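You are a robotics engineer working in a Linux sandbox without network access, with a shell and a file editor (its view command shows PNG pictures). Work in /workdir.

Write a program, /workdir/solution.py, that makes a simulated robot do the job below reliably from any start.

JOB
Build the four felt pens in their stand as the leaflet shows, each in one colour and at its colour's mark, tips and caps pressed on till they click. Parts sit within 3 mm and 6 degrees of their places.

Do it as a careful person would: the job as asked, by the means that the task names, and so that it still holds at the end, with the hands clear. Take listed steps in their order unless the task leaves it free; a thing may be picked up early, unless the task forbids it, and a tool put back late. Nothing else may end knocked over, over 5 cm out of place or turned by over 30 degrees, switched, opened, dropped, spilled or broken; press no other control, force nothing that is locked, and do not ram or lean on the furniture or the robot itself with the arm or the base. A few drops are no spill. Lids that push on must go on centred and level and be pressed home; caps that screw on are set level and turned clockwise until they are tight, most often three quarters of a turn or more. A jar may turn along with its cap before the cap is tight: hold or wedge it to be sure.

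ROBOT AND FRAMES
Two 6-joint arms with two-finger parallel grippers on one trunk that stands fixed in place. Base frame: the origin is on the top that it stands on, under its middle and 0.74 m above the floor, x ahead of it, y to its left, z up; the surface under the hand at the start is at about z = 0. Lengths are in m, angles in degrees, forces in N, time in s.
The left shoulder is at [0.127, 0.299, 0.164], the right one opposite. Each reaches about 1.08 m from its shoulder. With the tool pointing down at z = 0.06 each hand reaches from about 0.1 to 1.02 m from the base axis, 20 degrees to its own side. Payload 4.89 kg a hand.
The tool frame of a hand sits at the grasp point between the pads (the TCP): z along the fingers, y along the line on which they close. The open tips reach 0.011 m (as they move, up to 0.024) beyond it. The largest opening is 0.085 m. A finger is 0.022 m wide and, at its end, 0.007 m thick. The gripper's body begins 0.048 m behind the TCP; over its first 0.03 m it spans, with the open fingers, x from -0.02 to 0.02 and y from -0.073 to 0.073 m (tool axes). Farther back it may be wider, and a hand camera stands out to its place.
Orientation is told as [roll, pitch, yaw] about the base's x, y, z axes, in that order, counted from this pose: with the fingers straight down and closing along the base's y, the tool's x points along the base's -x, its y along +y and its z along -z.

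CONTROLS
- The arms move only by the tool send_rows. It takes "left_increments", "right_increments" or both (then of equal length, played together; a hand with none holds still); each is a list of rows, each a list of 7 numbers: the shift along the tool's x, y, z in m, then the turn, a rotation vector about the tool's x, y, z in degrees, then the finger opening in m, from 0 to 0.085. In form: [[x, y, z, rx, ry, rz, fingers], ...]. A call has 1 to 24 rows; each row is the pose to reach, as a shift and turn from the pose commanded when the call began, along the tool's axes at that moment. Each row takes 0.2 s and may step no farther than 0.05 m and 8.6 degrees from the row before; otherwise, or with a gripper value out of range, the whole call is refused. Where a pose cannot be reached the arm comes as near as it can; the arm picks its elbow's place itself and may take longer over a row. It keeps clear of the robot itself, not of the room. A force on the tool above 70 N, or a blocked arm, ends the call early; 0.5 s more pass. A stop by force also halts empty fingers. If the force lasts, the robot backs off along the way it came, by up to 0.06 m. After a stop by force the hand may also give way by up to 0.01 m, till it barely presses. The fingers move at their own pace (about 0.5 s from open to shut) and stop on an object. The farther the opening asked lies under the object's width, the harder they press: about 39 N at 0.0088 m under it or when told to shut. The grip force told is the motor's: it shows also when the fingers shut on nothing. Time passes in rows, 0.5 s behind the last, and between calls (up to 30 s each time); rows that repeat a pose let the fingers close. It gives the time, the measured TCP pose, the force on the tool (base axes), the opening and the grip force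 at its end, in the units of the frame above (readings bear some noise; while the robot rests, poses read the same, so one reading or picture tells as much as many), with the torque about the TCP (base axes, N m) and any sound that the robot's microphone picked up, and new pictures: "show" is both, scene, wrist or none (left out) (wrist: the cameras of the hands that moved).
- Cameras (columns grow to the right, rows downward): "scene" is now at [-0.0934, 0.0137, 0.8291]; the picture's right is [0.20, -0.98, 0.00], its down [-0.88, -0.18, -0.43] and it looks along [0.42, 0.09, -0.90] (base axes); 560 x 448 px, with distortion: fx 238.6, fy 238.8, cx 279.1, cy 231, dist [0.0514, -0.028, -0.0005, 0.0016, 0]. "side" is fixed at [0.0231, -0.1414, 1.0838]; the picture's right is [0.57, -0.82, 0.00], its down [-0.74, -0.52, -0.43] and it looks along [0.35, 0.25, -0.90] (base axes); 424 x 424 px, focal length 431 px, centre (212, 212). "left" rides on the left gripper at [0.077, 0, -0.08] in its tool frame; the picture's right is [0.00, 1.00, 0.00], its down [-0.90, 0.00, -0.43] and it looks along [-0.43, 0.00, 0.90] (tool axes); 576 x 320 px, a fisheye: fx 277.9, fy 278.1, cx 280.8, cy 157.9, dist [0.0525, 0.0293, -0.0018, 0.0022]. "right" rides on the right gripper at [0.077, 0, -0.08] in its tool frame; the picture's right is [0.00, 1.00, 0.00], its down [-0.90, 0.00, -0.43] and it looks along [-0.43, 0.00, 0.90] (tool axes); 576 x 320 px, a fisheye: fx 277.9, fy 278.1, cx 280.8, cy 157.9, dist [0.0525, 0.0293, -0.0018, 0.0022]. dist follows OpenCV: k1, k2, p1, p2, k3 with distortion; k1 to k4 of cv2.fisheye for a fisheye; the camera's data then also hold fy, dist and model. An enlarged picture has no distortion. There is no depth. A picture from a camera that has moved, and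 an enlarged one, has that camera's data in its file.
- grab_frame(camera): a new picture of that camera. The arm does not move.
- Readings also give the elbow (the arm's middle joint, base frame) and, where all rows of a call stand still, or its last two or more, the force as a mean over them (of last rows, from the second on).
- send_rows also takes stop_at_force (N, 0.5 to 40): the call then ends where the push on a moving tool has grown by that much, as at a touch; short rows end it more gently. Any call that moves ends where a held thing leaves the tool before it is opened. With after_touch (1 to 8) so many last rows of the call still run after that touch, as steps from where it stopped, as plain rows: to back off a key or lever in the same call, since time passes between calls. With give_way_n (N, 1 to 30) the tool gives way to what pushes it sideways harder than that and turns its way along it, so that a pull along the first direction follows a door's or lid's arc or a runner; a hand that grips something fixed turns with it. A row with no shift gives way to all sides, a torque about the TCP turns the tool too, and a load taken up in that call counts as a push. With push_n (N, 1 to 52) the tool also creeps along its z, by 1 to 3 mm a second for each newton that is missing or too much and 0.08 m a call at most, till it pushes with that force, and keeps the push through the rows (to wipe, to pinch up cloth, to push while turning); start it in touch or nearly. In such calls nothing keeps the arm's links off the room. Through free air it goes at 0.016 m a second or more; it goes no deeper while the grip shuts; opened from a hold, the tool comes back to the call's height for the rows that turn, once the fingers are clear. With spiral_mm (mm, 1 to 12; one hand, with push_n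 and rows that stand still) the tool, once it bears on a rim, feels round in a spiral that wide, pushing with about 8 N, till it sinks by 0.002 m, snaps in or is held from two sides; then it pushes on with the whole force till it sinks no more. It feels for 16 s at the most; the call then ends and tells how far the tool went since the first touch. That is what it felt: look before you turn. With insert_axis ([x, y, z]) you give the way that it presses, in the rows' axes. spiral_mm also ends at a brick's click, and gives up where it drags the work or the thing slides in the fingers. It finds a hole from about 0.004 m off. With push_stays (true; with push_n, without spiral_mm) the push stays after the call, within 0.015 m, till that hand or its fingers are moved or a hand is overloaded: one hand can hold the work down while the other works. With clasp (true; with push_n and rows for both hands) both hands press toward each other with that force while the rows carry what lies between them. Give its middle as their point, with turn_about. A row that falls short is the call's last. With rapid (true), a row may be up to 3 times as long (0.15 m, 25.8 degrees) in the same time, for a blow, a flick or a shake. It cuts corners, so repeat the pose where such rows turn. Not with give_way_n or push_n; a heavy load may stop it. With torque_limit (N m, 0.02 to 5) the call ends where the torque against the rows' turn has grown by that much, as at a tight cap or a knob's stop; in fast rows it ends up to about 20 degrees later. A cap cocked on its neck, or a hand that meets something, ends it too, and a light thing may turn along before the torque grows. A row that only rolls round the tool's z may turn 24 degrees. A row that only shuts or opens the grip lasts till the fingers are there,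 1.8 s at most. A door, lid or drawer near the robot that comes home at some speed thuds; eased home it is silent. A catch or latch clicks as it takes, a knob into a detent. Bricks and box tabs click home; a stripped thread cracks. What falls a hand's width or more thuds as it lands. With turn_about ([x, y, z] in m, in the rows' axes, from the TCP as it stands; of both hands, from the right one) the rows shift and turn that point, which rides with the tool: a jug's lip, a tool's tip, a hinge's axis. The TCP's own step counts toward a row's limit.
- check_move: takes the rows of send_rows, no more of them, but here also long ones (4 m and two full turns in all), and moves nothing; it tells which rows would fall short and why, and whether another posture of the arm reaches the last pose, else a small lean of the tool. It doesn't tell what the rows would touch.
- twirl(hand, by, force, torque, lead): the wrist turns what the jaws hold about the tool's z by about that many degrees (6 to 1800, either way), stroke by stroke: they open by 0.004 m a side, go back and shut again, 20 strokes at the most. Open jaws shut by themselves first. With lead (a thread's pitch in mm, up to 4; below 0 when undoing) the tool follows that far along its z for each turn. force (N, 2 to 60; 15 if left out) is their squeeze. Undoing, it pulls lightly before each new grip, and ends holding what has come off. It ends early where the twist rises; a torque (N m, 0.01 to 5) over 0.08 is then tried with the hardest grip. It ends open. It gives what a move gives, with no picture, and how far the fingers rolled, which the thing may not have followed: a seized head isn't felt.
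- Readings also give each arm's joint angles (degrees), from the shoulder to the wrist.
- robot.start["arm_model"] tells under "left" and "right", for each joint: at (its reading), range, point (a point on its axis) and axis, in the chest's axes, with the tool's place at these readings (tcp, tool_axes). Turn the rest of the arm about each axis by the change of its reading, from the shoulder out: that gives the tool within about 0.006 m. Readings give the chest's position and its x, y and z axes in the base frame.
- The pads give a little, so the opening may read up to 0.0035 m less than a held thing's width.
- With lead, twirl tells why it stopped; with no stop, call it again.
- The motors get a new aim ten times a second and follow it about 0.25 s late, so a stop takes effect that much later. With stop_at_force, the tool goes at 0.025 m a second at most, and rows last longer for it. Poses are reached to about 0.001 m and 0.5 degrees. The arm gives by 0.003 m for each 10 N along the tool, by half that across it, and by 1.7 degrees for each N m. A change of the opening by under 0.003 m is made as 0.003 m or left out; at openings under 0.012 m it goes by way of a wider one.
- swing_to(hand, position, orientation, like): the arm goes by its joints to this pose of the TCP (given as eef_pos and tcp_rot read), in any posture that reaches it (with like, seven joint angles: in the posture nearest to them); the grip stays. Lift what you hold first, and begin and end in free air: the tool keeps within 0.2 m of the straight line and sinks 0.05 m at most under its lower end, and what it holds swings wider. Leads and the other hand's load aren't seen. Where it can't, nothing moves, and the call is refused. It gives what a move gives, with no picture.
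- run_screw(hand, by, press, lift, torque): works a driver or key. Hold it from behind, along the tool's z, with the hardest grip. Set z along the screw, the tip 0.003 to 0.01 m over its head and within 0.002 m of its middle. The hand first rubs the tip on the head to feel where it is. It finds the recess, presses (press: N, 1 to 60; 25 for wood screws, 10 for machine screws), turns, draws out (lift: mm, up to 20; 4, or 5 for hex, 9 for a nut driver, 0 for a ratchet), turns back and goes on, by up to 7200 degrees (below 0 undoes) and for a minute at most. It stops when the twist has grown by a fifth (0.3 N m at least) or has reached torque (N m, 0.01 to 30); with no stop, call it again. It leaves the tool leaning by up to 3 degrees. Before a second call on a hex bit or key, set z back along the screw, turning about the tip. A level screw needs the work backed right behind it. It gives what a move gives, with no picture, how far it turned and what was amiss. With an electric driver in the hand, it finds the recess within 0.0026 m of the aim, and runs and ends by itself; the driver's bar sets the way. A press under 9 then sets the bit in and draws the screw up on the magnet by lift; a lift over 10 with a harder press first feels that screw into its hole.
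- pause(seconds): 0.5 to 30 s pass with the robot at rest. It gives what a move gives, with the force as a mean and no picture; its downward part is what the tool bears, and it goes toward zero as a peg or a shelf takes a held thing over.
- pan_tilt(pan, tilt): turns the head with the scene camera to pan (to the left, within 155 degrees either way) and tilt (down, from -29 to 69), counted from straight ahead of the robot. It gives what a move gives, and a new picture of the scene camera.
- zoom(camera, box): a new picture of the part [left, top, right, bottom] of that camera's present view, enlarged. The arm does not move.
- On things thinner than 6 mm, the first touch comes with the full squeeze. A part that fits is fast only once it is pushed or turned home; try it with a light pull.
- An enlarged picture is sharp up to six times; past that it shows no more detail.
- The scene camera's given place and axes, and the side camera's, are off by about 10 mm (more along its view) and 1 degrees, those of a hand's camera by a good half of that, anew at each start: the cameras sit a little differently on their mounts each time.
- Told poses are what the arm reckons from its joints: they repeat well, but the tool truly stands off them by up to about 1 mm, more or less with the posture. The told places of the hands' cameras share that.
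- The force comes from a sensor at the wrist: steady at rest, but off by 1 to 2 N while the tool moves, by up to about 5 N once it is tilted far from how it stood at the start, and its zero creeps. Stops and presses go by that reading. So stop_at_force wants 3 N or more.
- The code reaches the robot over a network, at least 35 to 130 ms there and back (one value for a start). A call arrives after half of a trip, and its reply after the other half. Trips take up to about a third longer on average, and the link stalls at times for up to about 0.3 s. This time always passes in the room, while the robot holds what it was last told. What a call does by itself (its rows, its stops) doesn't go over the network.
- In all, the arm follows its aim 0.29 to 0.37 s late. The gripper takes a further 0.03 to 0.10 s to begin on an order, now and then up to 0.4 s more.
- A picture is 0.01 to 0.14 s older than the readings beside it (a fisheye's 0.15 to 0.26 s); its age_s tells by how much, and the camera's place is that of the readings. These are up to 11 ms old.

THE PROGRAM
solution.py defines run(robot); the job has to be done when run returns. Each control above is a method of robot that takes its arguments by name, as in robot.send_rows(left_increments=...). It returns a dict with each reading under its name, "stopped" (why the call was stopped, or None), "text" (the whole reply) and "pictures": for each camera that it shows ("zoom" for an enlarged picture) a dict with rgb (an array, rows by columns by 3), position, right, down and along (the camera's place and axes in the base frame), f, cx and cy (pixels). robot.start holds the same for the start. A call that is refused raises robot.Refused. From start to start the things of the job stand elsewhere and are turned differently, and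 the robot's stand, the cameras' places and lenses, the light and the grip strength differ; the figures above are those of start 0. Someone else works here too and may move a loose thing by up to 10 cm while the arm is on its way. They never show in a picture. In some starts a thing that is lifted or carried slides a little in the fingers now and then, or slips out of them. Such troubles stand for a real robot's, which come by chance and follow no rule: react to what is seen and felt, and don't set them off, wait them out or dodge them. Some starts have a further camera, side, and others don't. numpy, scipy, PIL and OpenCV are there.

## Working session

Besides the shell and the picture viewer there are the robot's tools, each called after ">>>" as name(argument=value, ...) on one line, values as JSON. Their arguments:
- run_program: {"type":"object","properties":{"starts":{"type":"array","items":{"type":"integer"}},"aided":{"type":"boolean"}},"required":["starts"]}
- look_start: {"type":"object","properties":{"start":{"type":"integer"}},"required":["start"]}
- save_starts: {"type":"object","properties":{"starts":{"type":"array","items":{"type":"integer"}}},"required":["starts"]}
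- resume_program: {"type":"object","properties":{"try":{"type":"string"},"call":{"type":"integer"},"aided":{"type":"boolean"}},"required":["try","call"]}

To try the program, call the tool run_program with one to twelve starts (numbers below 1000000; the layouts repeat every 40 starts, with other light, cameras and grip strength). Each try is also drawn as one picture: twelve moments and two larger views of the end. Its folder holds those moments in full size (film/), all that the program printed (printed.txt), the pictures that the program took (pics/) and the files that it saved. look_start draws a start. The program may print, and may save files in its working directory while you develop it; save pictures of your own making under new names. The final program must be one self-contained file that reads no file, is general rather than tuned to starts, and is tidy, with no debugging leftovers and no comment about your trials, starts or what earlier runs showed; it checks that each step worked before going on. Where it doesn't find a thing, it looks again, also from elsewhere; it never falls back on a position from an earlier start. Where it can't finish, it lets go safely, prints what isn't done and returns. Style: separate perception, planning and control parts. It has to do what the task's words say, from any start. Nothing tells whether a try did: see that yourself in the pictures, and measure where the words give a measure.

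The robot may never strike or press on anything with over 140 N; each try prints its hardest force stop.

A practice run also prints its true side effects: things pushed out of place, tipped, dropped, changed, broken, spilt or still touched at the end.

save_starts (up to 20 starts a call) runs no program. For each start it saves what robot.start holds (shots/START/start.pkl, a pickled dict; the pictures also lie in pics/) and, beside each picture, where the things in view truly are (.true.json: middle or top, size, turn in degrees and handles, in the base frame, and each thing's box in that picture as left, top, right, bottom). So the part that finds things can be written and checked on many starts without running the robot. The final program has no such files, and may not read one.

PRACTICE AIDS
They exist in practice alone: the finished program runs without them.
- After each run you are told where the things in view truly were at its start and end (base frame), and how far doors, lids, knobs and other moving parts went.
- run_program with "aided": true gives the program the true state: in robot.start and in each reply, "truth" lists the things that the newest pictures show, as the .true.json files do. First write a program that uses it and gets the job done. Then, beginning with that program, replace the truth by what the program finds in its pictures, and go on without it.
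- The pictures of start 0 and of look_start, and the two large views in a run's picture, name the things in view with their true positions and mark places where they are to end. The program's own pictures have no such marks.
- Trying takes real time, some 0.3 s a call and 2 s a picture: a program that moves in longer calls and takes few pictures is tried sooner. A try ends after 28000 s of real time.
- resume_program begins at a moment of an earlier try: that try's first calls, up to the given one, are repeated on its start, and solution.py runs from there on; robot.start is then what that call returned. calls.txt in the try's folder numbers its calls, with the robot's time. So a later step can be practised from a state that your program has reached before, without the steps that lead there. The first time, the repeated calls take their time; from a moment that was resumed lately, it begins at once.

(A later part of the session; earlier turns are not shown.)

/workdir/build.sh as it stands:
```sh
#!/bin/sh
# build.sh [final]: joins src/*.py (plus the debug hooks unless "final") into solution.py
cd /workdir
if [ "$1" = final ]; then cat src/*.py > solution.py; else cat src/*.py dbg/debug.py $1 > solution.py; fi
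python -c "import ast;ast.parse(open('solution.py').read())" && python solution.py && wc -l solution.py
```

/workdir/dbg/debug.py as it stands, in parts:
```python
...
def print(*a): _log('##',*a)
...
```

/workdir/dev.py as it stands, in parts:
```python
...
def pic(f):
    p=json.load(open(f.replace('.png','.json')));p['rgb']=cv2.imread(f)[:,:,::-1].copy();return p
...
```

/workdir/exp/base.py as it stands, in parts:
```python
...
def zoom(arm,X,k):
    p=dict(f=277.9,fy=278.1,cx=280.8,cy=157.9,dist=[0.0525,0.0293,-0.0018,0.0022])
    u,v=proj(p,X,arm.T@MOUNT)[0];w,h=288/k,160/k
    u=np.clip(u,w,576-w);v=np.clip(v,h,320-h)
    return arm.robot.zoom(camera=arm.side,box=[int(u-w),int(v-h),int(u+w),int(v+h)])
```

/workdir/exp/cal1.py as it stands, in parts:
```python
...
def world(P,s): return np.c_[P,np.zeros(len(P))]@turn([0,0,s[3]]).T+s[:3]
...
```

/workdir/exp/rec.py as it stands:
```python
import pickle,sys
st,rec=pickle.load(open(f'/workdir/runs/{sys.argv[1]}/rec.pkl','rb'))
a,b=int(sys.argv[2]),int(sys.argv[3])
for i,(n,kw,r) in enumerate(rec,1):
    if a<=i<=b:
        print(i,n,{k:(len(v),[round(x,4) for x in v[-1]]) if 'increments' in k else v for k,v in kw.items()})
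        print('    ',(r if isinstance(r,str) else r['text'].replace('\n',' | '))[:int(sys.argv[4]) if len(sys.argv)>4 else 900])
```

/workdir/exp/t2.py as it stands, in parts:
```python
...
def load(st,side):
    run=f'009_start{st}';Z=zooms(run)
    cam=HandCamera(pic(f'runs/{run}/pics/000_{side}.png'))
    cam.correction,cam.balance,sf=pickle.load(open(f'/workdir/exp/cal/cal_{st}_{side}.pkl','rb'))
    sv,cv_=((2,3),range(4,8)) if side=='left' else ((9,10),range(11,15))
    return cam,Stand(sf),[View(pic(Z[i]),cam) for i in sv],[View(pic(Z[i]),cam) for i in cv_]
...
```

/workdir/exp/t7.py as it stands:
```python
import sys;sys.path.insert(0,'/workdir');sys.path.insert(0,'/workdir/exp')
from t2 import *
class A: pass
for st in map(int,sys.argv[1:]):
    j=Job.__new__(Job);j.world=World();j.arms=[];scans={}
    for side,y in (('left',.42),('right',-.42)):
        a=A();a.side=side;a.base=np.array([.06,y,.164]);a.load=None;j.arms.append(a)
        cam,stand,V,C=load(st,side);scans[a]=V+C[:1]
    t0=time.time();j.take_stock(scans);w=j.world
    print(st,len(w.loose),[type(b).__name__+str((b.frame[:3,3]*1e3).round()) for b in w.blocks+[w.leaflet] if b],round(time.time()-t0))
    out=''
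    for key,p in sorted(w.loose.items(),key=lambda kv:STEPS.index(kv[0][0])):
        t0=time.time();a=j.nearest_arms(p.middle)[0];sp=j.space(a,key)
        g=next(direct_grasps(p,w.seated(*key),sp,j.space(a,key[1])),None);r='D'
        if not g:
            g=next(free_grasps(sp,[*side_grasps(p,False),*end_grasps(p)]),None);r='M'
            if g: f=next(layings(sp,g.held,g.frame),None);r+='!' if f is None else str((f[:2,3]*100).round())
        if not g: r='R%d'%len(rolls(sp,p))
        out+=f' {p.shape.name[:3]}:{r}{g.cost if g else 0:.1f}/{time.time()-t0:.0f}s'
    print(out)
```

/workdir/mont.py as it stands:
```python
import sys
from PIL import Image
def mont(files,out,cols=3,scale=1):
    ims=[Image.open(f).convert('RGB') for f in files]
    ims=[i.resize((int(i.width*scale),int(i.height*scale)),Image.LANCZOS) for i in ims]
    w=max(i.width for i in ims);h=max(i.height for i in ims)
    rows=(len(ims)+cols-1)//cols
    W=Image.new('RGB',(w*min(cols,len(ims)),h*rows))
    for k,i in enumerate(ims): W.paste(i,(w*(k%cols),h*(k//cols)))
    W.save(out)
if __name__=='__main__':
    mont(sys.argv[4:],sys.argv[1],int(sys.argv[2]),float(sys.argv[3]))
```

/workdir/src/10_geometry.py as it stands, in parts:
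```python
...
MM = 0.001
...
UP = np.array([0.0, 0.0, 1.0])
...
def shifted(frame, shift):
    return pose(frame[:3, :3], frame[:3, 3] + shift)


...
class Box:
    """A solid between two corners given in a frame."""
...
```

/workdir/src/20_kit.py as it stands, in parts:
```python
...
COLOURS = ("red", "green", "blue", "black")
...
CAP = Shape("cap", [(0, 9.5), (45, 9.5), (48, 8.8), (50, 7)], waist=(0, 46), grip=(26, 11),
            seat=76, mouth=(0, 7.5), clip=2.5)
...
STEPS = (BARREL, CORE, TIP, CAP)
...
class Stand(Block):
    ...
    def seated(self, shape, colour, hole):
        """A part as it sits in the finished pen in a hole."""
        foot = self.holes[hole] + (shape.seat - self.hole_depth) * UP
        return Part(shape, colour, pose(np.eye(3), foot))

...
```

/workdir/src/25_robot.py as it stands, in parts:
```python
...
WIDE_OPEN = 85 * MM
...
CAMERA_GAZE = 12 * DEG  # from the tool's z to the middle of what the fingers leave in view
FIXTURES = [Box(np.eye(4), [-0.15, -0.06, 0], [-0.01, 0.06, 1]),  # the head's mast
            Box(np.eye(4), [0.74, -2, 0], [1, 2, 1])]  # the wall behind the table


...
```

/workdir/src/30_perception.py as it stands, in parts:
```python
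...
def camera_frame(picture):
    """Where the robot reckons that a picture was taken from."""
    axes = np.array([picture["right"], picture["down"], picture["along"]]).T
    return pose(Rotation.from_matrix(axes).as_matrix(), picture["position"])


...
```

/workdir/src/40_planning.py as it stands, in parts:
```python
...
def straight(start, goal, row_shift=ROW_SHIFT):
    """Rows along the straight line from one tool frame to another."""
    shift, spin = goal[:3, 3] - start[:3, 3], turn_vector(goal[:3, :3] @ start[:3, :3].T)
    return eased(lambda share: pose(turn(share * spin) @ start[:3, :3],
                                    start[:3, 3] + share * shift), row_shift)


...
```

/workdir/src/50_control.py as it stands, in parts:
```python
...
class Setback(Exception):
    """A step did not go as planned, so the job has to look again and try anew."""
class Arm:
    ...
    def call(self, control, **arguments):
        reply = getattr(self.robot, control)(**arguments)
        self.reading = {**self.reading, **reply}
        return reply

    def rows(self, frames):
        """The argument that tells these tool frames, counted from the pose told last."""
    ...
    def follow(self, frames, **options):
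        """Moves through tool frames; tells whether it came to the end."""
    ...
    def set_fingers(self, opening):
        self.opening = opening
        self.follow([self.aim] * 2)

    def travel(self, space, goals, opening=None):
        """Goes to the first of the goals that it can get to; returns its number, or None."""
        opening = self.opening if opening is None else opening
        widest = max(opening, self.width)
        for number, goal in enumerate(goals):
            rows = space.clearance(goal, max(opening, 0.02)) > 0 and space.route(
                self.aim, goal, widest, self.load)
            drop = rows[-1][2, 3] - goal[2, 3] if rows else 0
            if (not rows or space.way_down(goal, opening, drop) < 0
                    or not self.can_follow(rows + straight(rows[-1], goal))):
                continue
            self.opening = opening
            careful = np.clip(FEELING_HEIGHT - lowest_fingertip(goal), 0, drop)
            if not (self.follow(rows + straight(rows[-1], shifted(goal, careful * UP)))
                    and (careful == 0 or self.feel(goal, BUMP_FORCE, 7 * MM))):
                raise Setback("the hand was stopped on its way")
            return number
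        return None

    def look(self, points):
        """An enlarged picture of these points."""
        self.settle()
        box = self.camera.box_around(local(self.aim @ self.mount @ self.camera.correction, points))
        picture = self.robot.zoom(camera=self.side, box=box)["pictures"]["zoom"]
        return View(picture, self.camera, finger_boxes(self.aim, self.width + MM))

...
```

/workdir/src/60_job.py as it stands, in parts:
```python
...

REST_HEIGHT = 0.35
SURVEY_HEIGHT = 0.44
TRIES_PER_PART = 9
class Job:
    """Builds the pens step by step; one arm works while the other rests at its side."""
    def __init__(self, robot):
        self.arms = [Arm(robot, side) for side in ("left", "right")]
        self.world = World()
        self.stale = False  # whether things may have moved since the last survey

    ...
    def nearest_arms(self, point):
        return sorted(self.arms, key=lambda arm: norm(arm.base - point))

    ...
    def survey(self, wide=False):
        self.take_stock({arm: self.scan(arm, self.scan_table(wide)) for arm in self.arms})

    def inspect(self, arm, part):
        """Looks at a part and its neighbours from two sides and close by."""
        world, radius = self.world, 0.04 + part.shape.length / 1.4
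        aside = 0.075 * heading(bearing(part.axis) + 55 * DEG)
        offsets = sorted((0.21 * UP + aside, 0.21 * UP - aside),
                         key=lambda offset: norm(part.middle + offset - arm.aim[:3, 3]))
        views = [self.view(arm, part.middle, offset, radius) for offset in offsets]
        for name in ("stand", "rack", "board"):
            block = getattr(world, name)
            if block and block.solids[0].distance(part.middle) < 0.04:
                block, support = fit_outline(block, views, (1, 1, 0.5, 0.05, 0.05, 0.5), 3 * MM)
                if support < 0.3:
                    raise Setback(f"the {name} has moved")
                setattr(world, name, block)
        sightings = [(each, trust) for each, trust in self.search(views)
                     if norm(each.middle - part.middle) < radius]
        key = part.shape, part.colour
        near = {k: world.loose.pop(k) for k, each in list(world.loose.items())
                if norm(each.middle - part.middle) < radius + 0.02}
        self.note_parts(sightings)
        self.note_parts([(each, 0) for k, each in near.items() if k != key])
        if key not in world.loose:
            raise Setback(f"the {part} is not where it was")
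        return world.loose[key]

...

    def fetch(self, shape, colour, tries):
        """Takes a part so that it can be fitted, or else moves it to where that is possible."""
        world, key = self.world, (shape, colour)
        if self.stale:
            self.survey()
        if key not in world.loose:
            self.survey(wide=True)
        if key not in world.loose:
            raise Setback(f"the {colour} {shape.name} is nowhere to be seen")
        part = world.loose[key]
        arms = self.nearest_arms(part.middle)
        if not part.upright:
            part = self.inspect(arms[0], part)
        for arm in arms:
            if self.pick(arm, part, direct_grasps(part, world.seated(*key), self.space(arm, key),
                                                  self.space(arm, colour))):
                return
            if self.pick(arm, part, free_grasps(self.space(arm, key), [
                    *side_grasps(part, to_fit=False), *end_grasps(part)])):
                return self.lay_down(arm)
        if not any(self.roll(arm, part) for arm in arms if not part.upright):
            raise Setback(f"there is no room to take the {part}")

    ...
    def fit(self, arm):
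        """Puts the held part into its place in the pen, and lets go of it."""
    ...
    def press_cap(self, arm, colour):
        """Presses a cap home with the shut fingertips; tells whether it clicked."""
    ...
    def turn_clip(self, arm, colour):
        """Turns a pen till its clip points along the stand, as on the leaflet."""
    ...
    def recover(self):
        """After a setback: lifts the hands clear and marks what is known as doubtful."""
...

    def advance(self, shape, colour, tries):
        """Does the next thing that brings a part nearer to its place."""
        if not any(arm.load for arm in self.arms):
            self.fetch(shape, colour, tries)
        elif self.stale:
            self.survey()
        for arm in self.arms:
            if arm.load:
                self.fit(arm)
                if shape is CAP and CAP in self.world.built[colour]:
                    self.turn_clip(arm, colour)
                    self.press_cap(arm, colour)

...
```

View /workdir/runs/012_start2/film.png

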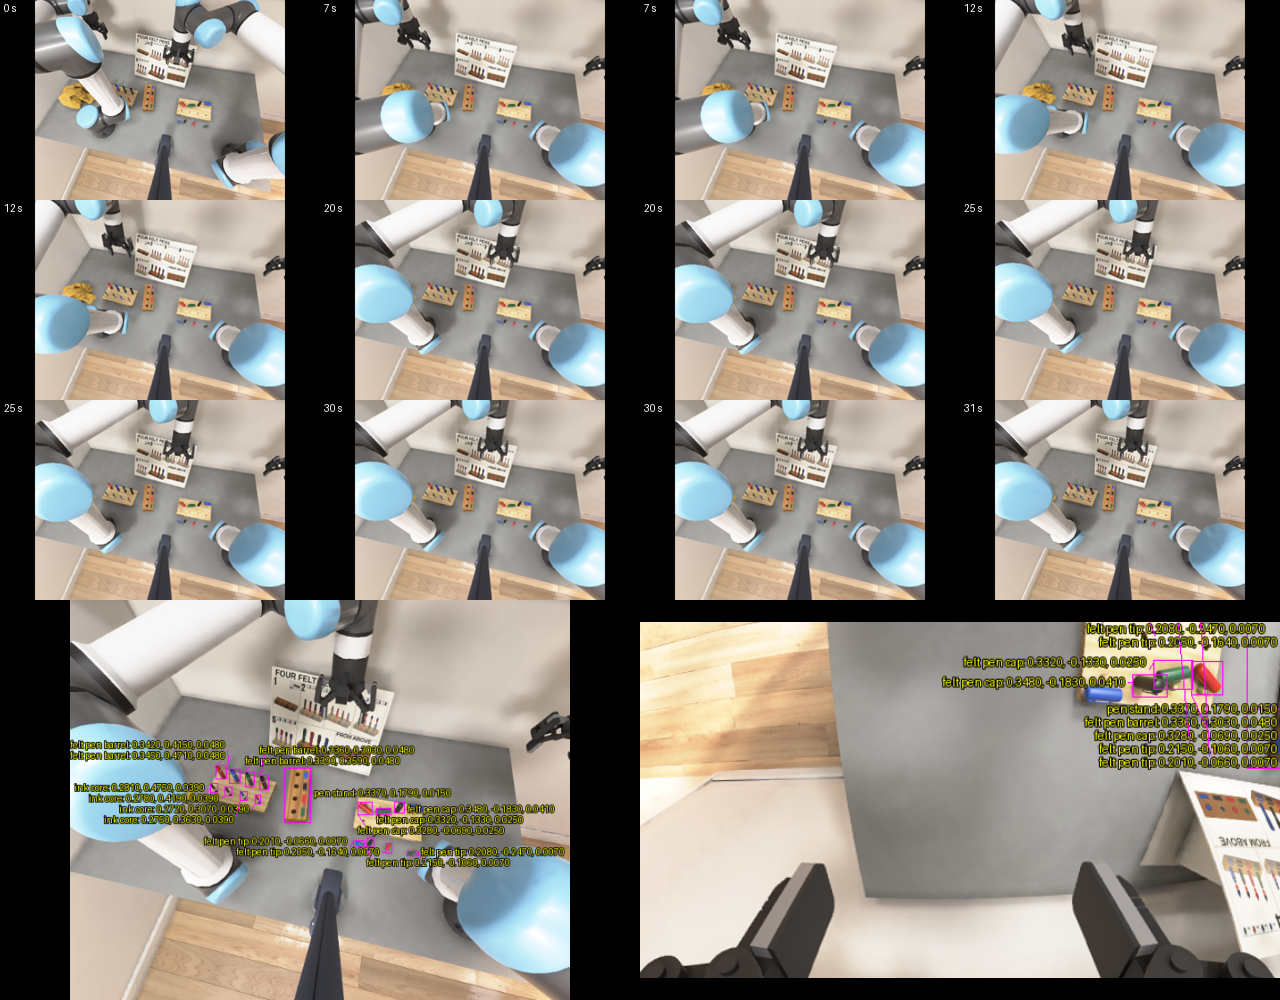

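```bash
cd /workdir && python exp/rec.py 012_start12 9 14 1300 | sed 's/right_eef.*right_elbow//'; python exp/rec.py 012_start2 15 19 1300 | sed 's/right_eef.*right_elbow//'; ls runs/012_start2/film runs/012_start2/pics; python - <<'E'
import pickle,numpy as np
for s in range(20):
    st=pickle.load(open(f'/workdir/shots/{s}/start.pkl','rb'))
    p=st['pictures']
    print(s,list(p),'side' in p and np.round(p['side']['position'],2),st['left_eef_pos'],st['right_eef_pos'])
E
```

```text
9 send_rows {'left_increments': (2, [0.0, 0.0, -0.0, 0.0, 0.0, 0.0, 0.085]), 'stop_at_force': 9}
     t: 13.5 | left_eef_pos: [0.3789, 0.3198, 0.3465] | left_tcp_rot: [-0.1, 12.0, 0.0] | left_force: [0.2, 0.8, 0.3] | left_mean force: [0.23, 0.9, 0.32] | left_torque: [-0.13, 0.06, 0.02] | left_grip_width: 0.0851 | left_grasp_force: 0.0 | left_joint angles: [-5.4, -17.8, 0.0, 102.7, 72.9, 91.0, -5.4] | left_elbow: [-0.069, 0.401, 0.5689] | : [-0.0949, -0.3342, 0.5501] | left joints allow a turn about the tool's z of: [170.0, -180.0] | chest position: [-0.0001, 0.0001, 0.164] | chest axes: [[1.0, 0.0, 0.0], [0.0, 1.0, 0.0], [0.0, 0.0, 1.0]] | head pan, tilt: [6.6, 67.4]
10 pause {'seconds': 0.5}
     t: 14.6 | left_eef_pos: [0.3789, 0.3198, 0.3465] | left_tcp_rot: [-0.1, 12.0, -0.1] | left_force: [0.1, 0.9, 0.5] | left_mean force: [0.24, 0.89, 0.3] | left_torque: [-0.14, 0.04, 0.02] | left_grip_width: 0.0851 | left_grasp_force: 0.1 | left_joint angles: [-5.4, -17.8, 0.0, 102.7, 72.9, 91.0, -5.4] | left_elbow: [-0.069, 0.401, 0.5689] | : [-0.0949, -0.3342, 0.5501] | chest position: [-0.0001, 0.0001, 0.164] | chest axes: [[1.0, 0.0, 0.0], [0.0, 1.0, 0.0], [0.0, 0.0, 1.0]] | head pan, tilt: [6.6, 67.4]
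11 zoom {'camera': 'left', 'box': [156, 0, 409, 180]}
     1.95 times; it has an f, cx and cy of its own
12 check_move {'left_increments': (10, [-0.0002, -0.1598, 0.001, -0.0792, -0.0001, -0.0978, 0.085])}
     every row is in reach
13 send_rows {'left_increments': (10, [-0.0002, -0.1598, 0.001, -0.0792, -0.0001, -0.0978, 0.085])}
     t: 16.8 | left_eef_pos: [0.3871, 0.2241, 0.3451] | left_tcp_rot: [0.4, 12.2, -0.1] | left_force: [0.4, 1.5, -0.6] | left_torque: [-0.22, 0.11, 0.04] | left_grip_width: 0.0851 | left_grasp_force: 0.0 | left_joint angles: [9.3, -11.4, 0.0, 98.2, 74.7, 88.5, 9.0] | left_elbow: [-0.024, 0.4269, 0.5811] | : [-0.0949, -0.3342, 0.5501] | left joints allow a turn about the tool's z of: [180.0, -160.0] | the left forearm leant on something, up to 28 N | chest position: [-0.0001, 0.0001, 0.164] | chest axes: [[1.0, 0.0, 0.0], [0.0, 1.0, -0.0001], [0.0, 0.0001, 1.0]] | head pan, tilt: [6.6, 67.4] | stops so far: 1 | stopped in row 8 (left hand): the arm was blocked; the commanded pose is now the measured one
14 pause {'seconds': 0.5}
     t: 17.8 | left_eef_pos: [0.3872, 0.2246, 0.3451] | left_tcp_rot: [0.3, 12.2, -0.1] | left_force: [0.4, 1.8, -0.7] | left_mean force: [0.5, 1.73, -0.73] | left_torque: [-0.25, 0.1, 0.06] | left_grip_width: 0.0851 | left_grasp_force: 0.1 | left_joint angles: [9.2, -11.4, 0.0, 98.2, 74.7, 88.4, 8.9] | left_elbow: [-0.024, 0.4269, 0.5811] | : [-0.0949, -0.3342, 0.5501] | the left forearm leant on something, up to 6 N | chest position: [-0.0001, 0.0001, 0.164] | chest axes: [[1.0, 0.0, 0.0], [0.0, 1.0, 0.0], [0.0, 0.0, 1.0]] | head pan, tilt: [6.6, 67.4] | stops so far: 1
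15 check_move {'left_increments': (10, [0.0002, -0.1603, 0.0, 0.0, -0.1, -0.0, 0.085])}
     every row is in reach
16 send_rows {'left_increments': (10, [0.0002, -0.1603, 0.0, 0.0, -0.1, -0.0, 0.085])}
     t: 20.0 | left_eef_pos: [0.3784, -0.0001, 0.3447] | left_tcp_rot: [0.0, 12.1, 0.0] | left_force: [-0.1, 0.4, -0.2] | left_mean force: [-0.13, 0.06, -0.06] | left_torque: [-0.06, 0.01, 0.02] | left_grip_width: 0.0852 | left_grasp_force: 0.1 | left_joint angles: [34.9, 7.1, 0.0, 81.0, 78.1, 83.2, 34.2] | left_elbow: [0.0989, 0.3841, 0.5859] | : [-0.094, -0.335, 0.551] | left joints allow a turn about the tool's z of: [210.0, -140.0] | chest position: [0.0002, 0.0, 0.1638] | chest axes: [[1.0, 0.0, 0.0], [0.0, 1.0, 0.0], [0.0, 0.0, 1.0]] | head pan, tilt: [11.7, 64.2]
17 pause {'seconds': 0.5}
     t: 21.1 | left_eef_pos: [0.3784, 0.0001, 0.3447] | left_tcp_rot: [0.0, 12.1, 0.0] | left_force: [-0.2, 0.7, 0.2] | left_mean force: [-0.13, 0.46, -0.12] | left_torque: [-0.1, -0.02, 0.03] | left_grip_width: 0.0852 | left_grasp_force: 0.1 | left_joint angles: [34.8, 7.1, 0.0, 81.0, 78.1, 83.2, 34.2] | left_elbow: [0.0989, 0.3841, 0.5859] | : [-0.094, -0.335, 0.551] | chest position: [0.0002, 0.0, 0.1638] | chest axes: [[1.0, 0.0, 0.0], [0.0, 1.0, 0.0], [0.0, 0.0, 1.0]] | head pan, tilt: [11.7, 64.2]
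18 zoom {'camera': 'left', 'box': [154, 0, 408, 180]}
     1.94 times; it has an f, cx and cy of its own
19 send_rows {'left_increments': (18, [-0.0202, 0.4409, -0.0098, 0.0, -12.1, -0.0, 0.085])}
     t: 22.5 | left_eef_pos: [0.3844, 0.0097, 0.3469] | left_tcp_rot: [0.0, 12.4, 0.0] | left_force: [0.3, -0.1, 0.1] | left_torque: [0.02, 0.02, -0.01] | left_grip_width: 0.0852 | left_grasp_force: 0.0 | left_joint angles: [33.6, 6.8, 0.0, 80.9, 77.4, 83.2, 33.0] | left_elbow: [0.098, 0.386, 0.586] | : [-0.094, -0.335, 0.551] | left joints allow a turn about the tool's z of: [200.0, -140.0] | the left forearm leant on something, up to 59 N | chest position: [0.0002, 0.0, 0.1638] | chest axes: [[1.0, 0.0, 0.0], [0.0, 1.0, 0.0], [0.0, 0.0, 1.0]] | head pan, tilt: [11.7, 64.2] | hardest press of base, trunk or arm so far: 55 N | stops so far: 1 | stopped in row 5 (left hand): the arm was blocked (forearm on something outside); the commanded pose is now the measured one
runs/012_start2/film:
00_0s.png
01_7s.png
02_7s.png
03_12s.png
04_12s.png
05_20s.png
06_20s.png
07_25s.png
08_25s.png
09_30s.png
10_30s.png
11_31s.png

runs/012_start2/pics:
000_left.json
000_left.png
000_right.json
000_right.png
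000_scene.json
000_scene.png
000_side.json
000_side.png
007_zoom.json
007_zoom.png
012_zoom.json
012_zoom.png
016_zoom.json
016_zoom.png
021_zoom.json
021_zoom.png
0 ['scene', 'right', 'left', 'side'] [ 0.02 -0.14  1.08] [0.5553, 0.5406, 0.3194] [0.4742, -0.0235, 0.3462]
1 ['scene', 'right', 'left', 'side'] [0.25 0.11 1.11] [0.5333, 0.1734, 0.3309] [0.6426, -0.2656, 0.2909]
2 ['scene', 'right', 'left', 'side'] [-0.05 -0.07  1.06] [0.5675, 0.5562, 0.2737] [0.3875, 0.0209, 0.3379]
3 ['scene', 'right', 'left', 'side'] [ 0.26 -0.07  1.14] [0.6244, 0.4266, 0.311] [0.4688, -0.0796, 0.3372]
4 ['scene', 'right', 'left', 'side'] [ 0.08 -0.08  1.06] [0.5318, 0.3956, 0.3011] [0.5463, -0.1286, 0.334]
5 ['scene', 'right', 'left', 'side'] [0.05 0.31 1.05] [0.5443, 0.4196, 0.3351] [0.5539, -0.0888, 0.3084]
6 ['scene', 'right', 'left', 'side'] [ 0.16 -0.2   1.06] [0.5865, 0.4641, 0.2921] [0.5583, -0.0548, 0.3134]
7 ['scene', 'right', 'left', 'side'] [-0.06  0.05  1.04] [0.4307, 0.1985, 0.3551] [0.5892, -0.1809, 0.2875]
8 ['scene', 'right', 'left', 'side'] [0.14 0.07 1.08] [0.5445, 0.2508, 0.2534] [0.6583, -0.3058, 0.2606]
9 ['scene', 'right', 'left', 'side'] [0.04 0.19 1.05] [0.4259, 0.4878, 0.2893] [0.4743, 0.0242, 0.292]
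10 ['scene', 'right', 'left', 'side'] [0.06 0.07 1.03] [0.5821, 0.2832, 0.3303] [0.5089, -0.2363, 0.3261]
11 ['scene', 'right', 'left', 'side'] [0.11 0.   1.11] [0.5904, 0.3186, 0.3465] [0.5693, -0.1778, 0.3423]
12 ['scene', 'right', 'left', 'side'] [0.33 0.26 1.14] [0.6148, 0.4959, 0.2524] [0.6041, -0.143, 0.2807]
13 ['scene', 'right', 'left', 'side'] [ 0.07 -0.1   1.08] [0.6333, 0.3783, 0.2793] [0.5466, -0.126, 0.2956]
14 ['scene', 'right', 'left', 'side'] [0.05 0.05 1.05] [0.5475, 0.3306, 0.3132] [0.5463, -0.1283, 0.3425]
15 ['scene', 'right', 'left', 'side'] [ 0.01 -0.06  1.06] [0.5756, 0.1436, 0.3232] [0.4747, -0.2986, 0.3549]
16 ['scene', 'right', 'left', 'side'] [0.1  0.05 1.05] [0.5175, 0.2171, 0.291] [0.5097, -0.2347, 0.3157]
17 ['scene', 'right', 'left', 'side'] [0.05 0.16 1.03] [0.5181, 0.2164, 0.3427] [0.5256, -0.1959, 0.2592]
18 ['scene', 'right', 'left', 'side'] [ 0.06 -0.04  1.03] [0.6218, 0.281, 0.3031] [0.6002, -0.197, 0.3126]
19 ['scene', 'right', 'left', 'side'] [ 0.09 -0.01  1.04] [0.4679, 0.3085, 0.3521] [0.5408, -0.1495, 0.3381]
```

```bash
cd /workdir && cat > solution.py <<'E'
def run(robot):
    robot.pan_tilt(pan=0,tilt=15)
    robot.pan_tilt(pan=60,tilt=20)
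    robot.pan_tilt(pan=-60,tilt=20)
E
```

```text
(no output)
```

>>> run_program(starts=[2,12,0])

```text
start 2: the program ran to its end; ended at 6 s after 3 calls; force stops 0; side effects: none; picture: runs/013_start2/film.png
truly, at the start (base frame, m): pen stand middle [0.337, 0.179, 0.015], turned 9.0 degrees; felt pen barrel middle [0.339, 0.359, 0.048], turned -93.0 degrees; ink core middle [0.278, 0.419, 0.039], turned -93.0 degrees; felt pen barrel middle [0.345, 0.471, 0.048], turned -93.0 degrees; ink core middle [0.272, 0.307, 0.039], turned -93.0 degrees; felt pen barrel middle [0.336, 0.303, 0.048], turned -93.0 degrees; ink core middle [0.281, 0.475, 0.039], turned -93.0 degrees; felt pen barrel middle [0.342, 0.415, 0.048], turned -93.0 degrees; ink core middle [0.275, 0.363, 0.039], turned -93.0 degrees; felt pen tip middle [0.208, -0.247, 0.007], turned -59.0 degrees; felt pen cap middle [0.332, -0.133, 0.025], turned 15.0 degrees; felt pen tip middle [0.205, -0.164, 0.007], turned 157.0 degrees; felt pen cap middle [0.328, -0.069, 0.025], turned -31.0 degrees; felt pen tip middle [0.215, -0.106, 0.007], turned -25.0 degrees; felt pen cap middle [0.348, -0.183, 0.041], turned 0.0 degrees; felt pen tip middle [0.201, -0.066, 0.007], turned 74.0 degrees
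truly, at the end (base frame, m): pen stand middle [0.337, 0.179, 0.015], turned 9.0 degrees; felt pen barrel middle [0.339, 0.359, 0.048], turned -93.0 degrees; ink core middle [0.278, 0.419, 0.039], turned -93.0 degrees; felt pen barrel middle [0.345, 0.471, 0.048], turned -93.0 degrees; ink core middle [0.272, 0.307, 0.039], turned -93.0 degrees; felt pen barrel middle [0.336, 0.303, 0.048], turned -93.0 degrees; ink core middle [0.281, 0.475, 0.039], turned -93.0 degrees; felt pen barrel middle [0.342, 0.415, 0.048], turned -93.0 degrees; ink core middle [0.275, 0.363, 0.039], turned -93.0 degrees; felt pen tip middle [0.208, -0.247, 0.007], turned -59.0 degrees; felt pen cap middle [0.332, -0.133, 0.025], turned 15.0 degrees; felt pen tip middle [0.205, -0.164, 0.007], turned 157.0 degrees; felt pen cap middle [0.328, -0.069, 0.025], turned -31.0 degrees; felt pen tip middle [0.215, -0.106, 0.007], turned -25.0 degrees; felt pen cap middle [0.348, -0.183, 0.041], turned 0.0 degrees; felt pen tip middle [0.201, -0.066, 0.007], turned 74.0 degrees

start 12: the program ran to its end; ended at 6 s after 3 calls; force stops 0; side effects: none; picture: runs/013_start12/film.png
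truly, at the start (base frame, m): pen stand middle [0.242, 0.091, 0.015], turned -154.0 degrees; felt pen barrel middle [0.28, 0.293, 0.048], turned -98.0 degrees; felt pen barrel middle [0.295, 0.404, 0.048], turned -98.0 degrees; ink core middle [0.21, 0.246, 0.039], turned -98.0 degrees; felt pen barrel middle [0.273, 0.238, 0.048], turned -98.0 degrees; ink core middle [0.232, 0.412, 0.039], turned -98.0 degrees; felt pen barrel middle [0.288, 0.349, 0.048], turned -98.0 degrees; felt pen tip middle [0.255, -0.332, 0.007], turned -162.0 degrees; felt pen cap middle [0.384, -0.15, 0.008], turned 19.0 degrees; felt pen tip middle [0.158, -0.198, 0.007], turned 153.0 degrees; felt pen cap middle [0.273, -0.097, 0.025], turned -152.0 degrees; felt pen tip middle [0.233, -0.177, 0.027], turned -90.0 degrees; felt pen cap middle [0.298, -0.233, 0.041], turned 0.0 degrees; felt pen tip middle [0.233, -0.121, 0.027], turned -90.0 degrees; felt pen cap middle [0.298, -0.289, 0.041], turned 0.0 degrees; pen leaflet middle [0.548, 0.014, 0.133], turned -83.0 degrees
truly, at the end (base frame, m): pen stand middle [0.242, 0.091, 0.015], turned -154.0 degrees; felt pen barrel middle [0.28, 0.293, 0.048], turned -98.0 degrees; felt pen barrel middle [0.295, 0.404, 0.048], turned -98.0 degrees; felt pen barrel middle [0.273, 0.238, 0.048], turned -98.0 degrees; ink core middle [0.232, 0.412, 0.039], turned -98.0 degrees; felt pen barrel middle [0.288, 0.349, 0.048], turned -98.0 degrees; felt pen tip middle [0.255, -0.332, 0.007], turned -162.0 degrees; felt pen cap middle [0.384, -0.15, 0.008], turned 19.0 degrees; felt pen tip middle [0.158, -0.198, 0.007], turned 153.0 degrees; felt pen cap middle [0.273, -0.097, 0.025], turned -152.0 degrees; felt pen tip middle [0.233,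 -0.177, 0.027], turned -90.0 degrees; felt pen cap middle [0.298, -0.233, 0.041], turned 0.0 degrees; felt pen tip middle [0.233, -0.121, 0.027], turned -90.0 degrees; felt pen cap middle [0.298, -0.289, 0.041], turned 0.0 degrees; pen leaflet middle [0.548, 0.014, 0.133], turned -83.0 degrees; torso board middle [0.545, -0.215, 0.688], turned -90.0 degrees

start 0: the program ran to its end; ended at 6 s after 3 calls; force stops 0; side effects: none; picture: runs/013_start0/film.png
truly, at the start (base frame, m): pen stand middle [0.282, 0.122, 0.015], turned -77.0 degrees; felt pen barrel middle [0.343, 0.342, 0.048], turned -88.0 degrees; ink core middle [0.277, 0.395, 0.039], turned -88.0 degrees; felt pen barrel middle [0.338, 0.454, 0.048], turned -88.0 degrees; ink core middle [0.282, 0.283, 0.039], turned -88.0 degrees; felt pen barrel middle [0.346, 0.286, 0.048], turned -88.0 degrees; ink core middle [0.274, 0.451, 0.039], turned -88.0 degrees; felt pen barrel middle [0.341, 0.398, 0.048], turned -88.0 degrees; ink core middle [0.279, 0.339, 0.039], turned -88.0 degrees; felt pen tip middle [0.226, -0.283, 0.007], turned -79.0 degrees; felt pen cap middle [0.376, -0.11, 0.025], turned 20.0 degrees; felt pen tip middle [0.197, -0.196, 0.007], turned 169.0 degrees; felt pen cap middle [0.338, -0.048, 0.025], turned -97.0 degrees; felt pen tip middle [0.201, -0.162, 0.007], turned 19.0 degrees; felt pen cap middle [0.315, -0.219, 0.025], turned -108.0 degrees; felt pen tip middle [0.182, -0.064, 0.007], turned 115.0 degrees
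truly, at the end (base frame, m): pen stand middle [0.282, 0.122, 0.015], turned -77.0 degrees; felt pen barrel middle [0.343, 0.342, 0.048], turned -88.0 degrees; ink core middle [0.277, 0.395, 0.039], turned -88.0 degrees; felt pen barrel middle [0.338, 0.454, 0.048], turned -88.0 degrees; ink core middle [0.282, 0.283, 0.039], turned -88.0 degrees; felt pen barrel middle [0.346, 0.286, 0.048], turned -88.0 degrees; ink core middle [0.274, 0.451, 0.039], turned -88.0 degrees; felt pen barrel middle [0.341, 0.398, 0.048], turned -88.0 degrees; ink core middle [0.279, 0.339, 0.039], turned -88.0 degrees; felt pen tip middle [0.226, -0.283, 0.007], turned -79.0 degrees; felt pen cap middle [0.376, -0.11, 0.025], turned 20.0 degrees; felt pen tip middle [0.197, -0.196, 0.007], turned 169.0 degrees; felt pen cap middle [0.338, -0.048, 0.025], turned -97.0 degrees; felt pen tip middle [0.201, -0.162, 0.007], turned 19.0 degrees; felt pen cap middle [0.315, -0.219, 0.025], turned -108.0 degrees; felt pen tip middle [0.182, -0.064, 0.007], turned 115.0 degrees
```

```bash
cd /workdir && ls runs/013_start2/pics | head -20; python mont.py pics/m.png 3 1 $(for s in 2 12 0; do ls runs/013_start$s/pics/00[1-9]*scene.png; done)
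```

```text
000_left.json
000_left.png
000_right.json
000_right.png
000_scene.json
000_scene.png
000_side.json
000_side.png
001_scene.json
001_scene.png
002_scene.json
002_scene.png
003_scene.json
003_scene.png
```

View /workdir/pics/m.png

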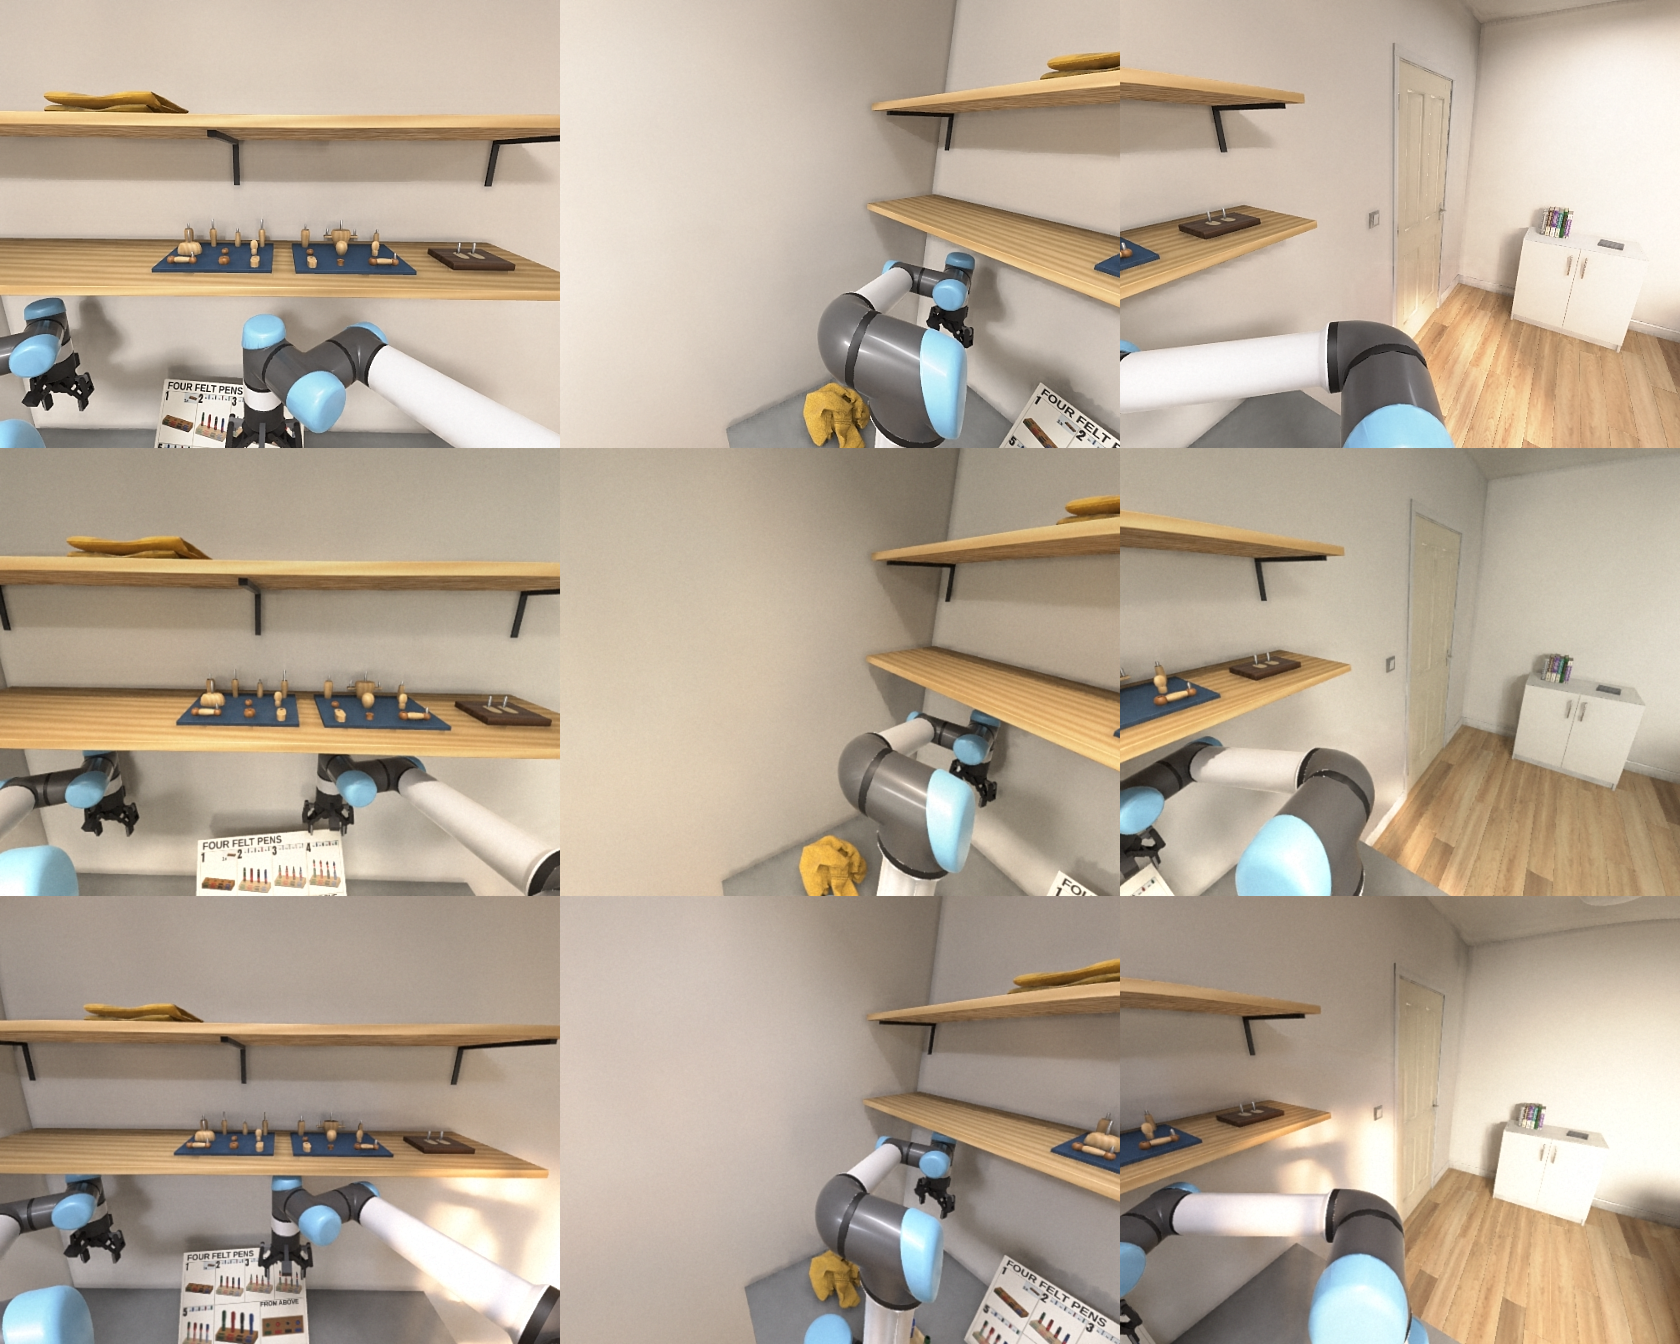

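```bash
cd /workdir && cat > exp/t8.py <<'E'
from dev import *
np.set_printoptions(precision=3)
def ray(p,u):
    K=np.array([[p['f'],0,p['cx']],[0,p.get('fy',p['f']),p['cy']],[0,0,1]])
    n=cv2.undistortPoints(np.array([[u]],float),K,np.array(p['dist']))[0,0]
    return np.array(p['position']),camera_frame(p)[:3,:3]@np.r_[n,1]
def hit(p,u,ax,v):
    o,d=ray(p,u);return o+d*(v-o[ax])/d[ax]
for s,pts in ((2,[(20,289),(280,293),(540,294),(20,239),(140,239),(480,243)]),(12,[(20,295),(280,300),(540,303),(20,240),(140,240),(480,245)]),(0,[(20,273),(280,274),(520,273),(60,233),(140,233),(460,235)])):
    p=pic(f'runs/013_start{s}/pics/001_scene.png')
    print(s,*[hit(p,u,2,0.68) for u in pts])
p=pic('runs/013_start2/pics/001_scene.png')
print([hit(p,u,0,0.45) for u in [(280,293),(280,300),(280,115),(280,127)]])
print([hit(p,u,0,0.73) for u in [(237,143),(237,185),(490,186)]],[hit(p,u,0,0.50) for u in [(210,130),(210,137)]])
p=pic('runs/013_start2/pics/002_scene.png');print(hit(p,(308,205),2,.68),hit(p,(168,430),2,0))
p=pic('runs/013_start12/pics/002_scene.png');print(hit(p,(308,210),2,.68),hit(p,(163,435),2,0))
p=pic('runs/013_start0/pics/002_scene.png');print(hit(p,(305,205),2,.68),hit(p,(160,392),2,0))
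E
PYTHONPATH=. python exp/t8.py; python - <<'E'
import json,glob
for s in range(20):
    for f in glob.glob(f'/workdir/shots/{s}/pics/*.true.json'):
        for t in json.load(open(f))['things']:
            if 'leaflet' in t['name']: print(s,t);break
        else: continue
        break
E
```

```text
8 {'name': 'pen leaflet', 'centre': [0.596, 0.127, 0.133], 'size': [0.42, 0.193, 0.265], 'yaw': -84.0, 'tilt': 0, 'foot_top_z': [0.0, 0.265], 'box': [40, 119, 185, 276]}
12 {'name': 'pen leaflet', 'centre': [0.548, 0.014, 0.133], 'size': [0.42, 0.193, 0.265], 'yaw': -83.0, 'tilt': 0, 'foot_top_z': [0.0, 0.265], 'box': [101, 240, 169, 338]}Traceback (most recent call last):
  File "/workdir/exp/t8.py", line 1, in <module>
    from dev import *
  File "/workdir/dev.py", line 2, in <module>
    import numpy as np,cv2
ModuleNotFoundError: No module named 'cv2'
```

```bash
cd /workdir && echo $PYTHONPATH; head -3 exp/t7.py; cat > py.sh <<'E'
#!/bin/sh
PYTHONPATH=/workdir:$PYTHONPATH exec python "$@"
E
chmod +x py.sh; ./py.sh exp/t8.py
```

```text
import sys;sys.path.insert(0,'/workdir');sys.path.insert(0,'/workdir/exp')
from t2 import *
class A: pass
2 [0.411 0.46  0.68 ] [ 0.392 -0.002  0.68 ] [ 0.393 -0.444  0.68 ] [0.722 0.732 0.68 ] [0.722 0.397 0.68 ] [ 0.684 -0.541  0.68 ]
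12 [0.375 0.456 0.68 ] [ 0.353 -0.002  0.68 ] [ 0.348 -0.432  0.68 ] [0.708 0.767 0.68 ] [0.708 0.415 0.68 ] [ 0.659 -0.56   0.68 ]
0 [0.447 0.578 0.68 ] [ 0.438 -0.002  0.68 ] [ 0.448 -0.534  0.68 ] [0.782 0.779 0.68 ] [0.782 0.499 0.68 ] [ 0.756 -0.623  0.68 ]
[array([ 0.45 , -0.002,  0.65 ]), array([ 0.45 , -0.002,  0.635]), array([ 0.45 , -0.002,  0.975]), array([ 0.45 , -0.002,  0.956])]
[array([0.73 , 0.112, 0.943]), array([0.73 , 0.116, 0.833]), array([ 0.73 , -0.572,  0.827])] [array([0.5  , 0.128, 0.956]), array([0.5  , 0.128, 0.943])]
[0.393 0.777 0.68 ] [-0.093  0.819  0.   ]
[0.37  0.738 0.68 ] [-0.139  0.778  0.   ]
[0.428 0.818 0.68 ] [-0.169  0.899  0.   ]
```

```bash
cd /workdir && python - <<'E'
import re
def sub(f,a,b):
    s=open(f).read(); assert s.count(a)==1,(f,a,s.count(a)); open(f,'w').write(s.replace(a,b))
sub('src/25_robot.py','''FIXTURES = [Box(np.eye(4), [-0.15, -0.06, 0], [-0.01, 0.06, 1]),  # the head's mast
            Box(np.eye(4), [0.74, -2, 0], [1, 2, 1])]  # the wall behind the table
''','''# The room, with a margin for where the robot stands in it.
FIXTURES = [Box(np.eye(4), [-0.15, -0.06, 0], [-0.01, 0.06, 1]),  # the head's mast
            Box(np.eye(4), [0.67, -2, 0], [1, 2, 1]),  # the wall behind the table
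            Box(np.eye(4), [-1, 0.76, 0], [1, 2, 1]),  # the wall to its left
            Box(np.eye(4), [0.3, -2, 0.645], [1, 2, 1])]  # the shelf over it
''')
sub('src/50_control.py','''        reply = getattr(self.robot, control)(**arguments)
        self.reading =''','''        try:
            reply = getattr(self.robot, control)(**arguments)
        except self.robot.Refused as refusal:
            raise Setback(f"a call was refused ({refusal})") from refusal
        self.reading =''')
sub('src/50_control.py','''        picture = self.robot.zoom(camera=self.side, box=box)["pictures"]["zoom"]''','''        picture = self.call("zoom", camera=self.side, box=box)["pictures"]["zoom"]''')
sub('src/50_control.py','''careful == 0 or''','''careful < MM or''')
sub('src/50_control.py','''            if not (self.follow(rows + straight(rows[-1], shifted(goal, careful * UP)))''','''            careful *= careful >= MM
            if not (self.follow(rows + straight(rows[-1], shifted(goal, careful * UP)))''')
sub('src/60_job.py','REST_HEIGHT = 0.35\nSURVEY_HEIGHT = 0.44','REST_HEIGHT = 0.3\nSURVEY_HEIGHT = 0.39')
s=open('src/60_job.py').read()
i=s.index('    def advance(self')
s=s[:i]+'''    def attempt(self, step, *arguments):
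        """Does a step and tells whether it worked; after a setback it gets the hands clear."""
        try:
            step(*arguments)
        except Setback as setback:
            print(f"Looking again, since {setback}.")
            self.recover()
            return False
        return True

    def close(self, colour):
        """Turns a cap that is on its pen the right way round, and presses it home."""
        arm = self.nearest_arms(self.world.seated(CAP, colour).middle - 0.15 * np.eye(3)[1])[0]
        self.turn_clip(arm, colour)
        if not self.press_cap(arm, colour):
            raise Setback(f"the {colour} cap did not click")
        self.turn_clip(arm, colour)
        self.closed.add(colour)

    def advance(self, shape, colour):
        """Does the next thing that brings a part nearer to its place."""
        if self.stale:
            self.survey()
        if shape not in self.world.built[colour] and not any(arm.load for arm in self.arms):
            self.fetch(shape, colour)
        for arm in self.arms:
            if arm.load:
                self.fit(arm)
        if CAP in self.world.built[colour]:
            self.close(colour)

    def is_done(self, shape, colour):
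        return colour in self.closed if shape is CAP else shape in self.world.built[colour]

    def build(self):
        for step, shape in enumerate(STEPS):
            tries = {colour: 0 for colour in COLOURS if len(self.world.built[colour]) == step}
            while tries:
                held = [arm.load.colour for arm in self.arms if arm.load]
                colour = held[0] if held else min(tries, key=lambda each: tries[each] // 3)
                self.attempt(self.advance, shape, colour)
                tries[colour] += 1
                if self.is_done(shape, colour) or tries[colour] == TRIES_PER_PART:
                    self.empty_hands()
                    del tries[colour]

    def empty_hands(self):
        for arm in self.arms:
            if arm.load and not any(self.attempt(self.lay_down, arm) for _ in range(3) if arm.load):
                arm.set_fingers(WIDE_OPEN)
                arm.load = None

    def finish(self):
        for arm in self.arms:
            self.attempt(self.rest, arm)
        missing = [f"{colour} {shape.name}" for shape in STEPS for colour in COLOURS
                   if not self.is_done(shape, colour)]
        print("Not fitted: " + ", ".join(missing) + "." if missing else "All four pens are built.")


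def run(robot):
    job = Job(robot)
    if any(job.attempt(job.prepare) for _ in range(3)):
        job.build()
    job.finish()


'''
s=s.replace('''    def fetch(self, shape, colour, tries):''','''    def fetch(self, shape, colour):''').replace('''        if self.stale:
            self.survey()
        if key not in world.loose:
            self.survey(wide=True)''','''        if key not in world.loose:
            self.survey(wide=True)''').replace('''        self.stale = False  # whether''','''        self.closed = set()  # the colours whose caps are pressed home
        self.stale = False  # whether''')
open('src/60_job.py','w').write(s)
E
cat > ed.py <<'E'
def sub(f,a,b):
    import glob
    f=glob.glob(f'/workdir/src/{f}*.py')[0] if f[0].isdigit() else f
    s=open(f).read(); assert s.count(a)==1,(f,a,s.count(a)); open(f,'w').write(s.replace(a,b))
def block(f,start,end,new):
    "replaces from the text `start` up to (not including) the text `end`"
    import glob
    f=glob.glob(f'/workdir/src/{f}*.py')[0] if f[0].isdigit() else f
    s=open(f).read(); assert s.count(start)==1,(f,start,s.count(start)); i=s.index(start); j=s.index(end,i+1) if end else len(s)
    open(f,'w').write(s[:i]+new+s[j:])
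E
./build.sh
```

```text
2061 solution.py
```

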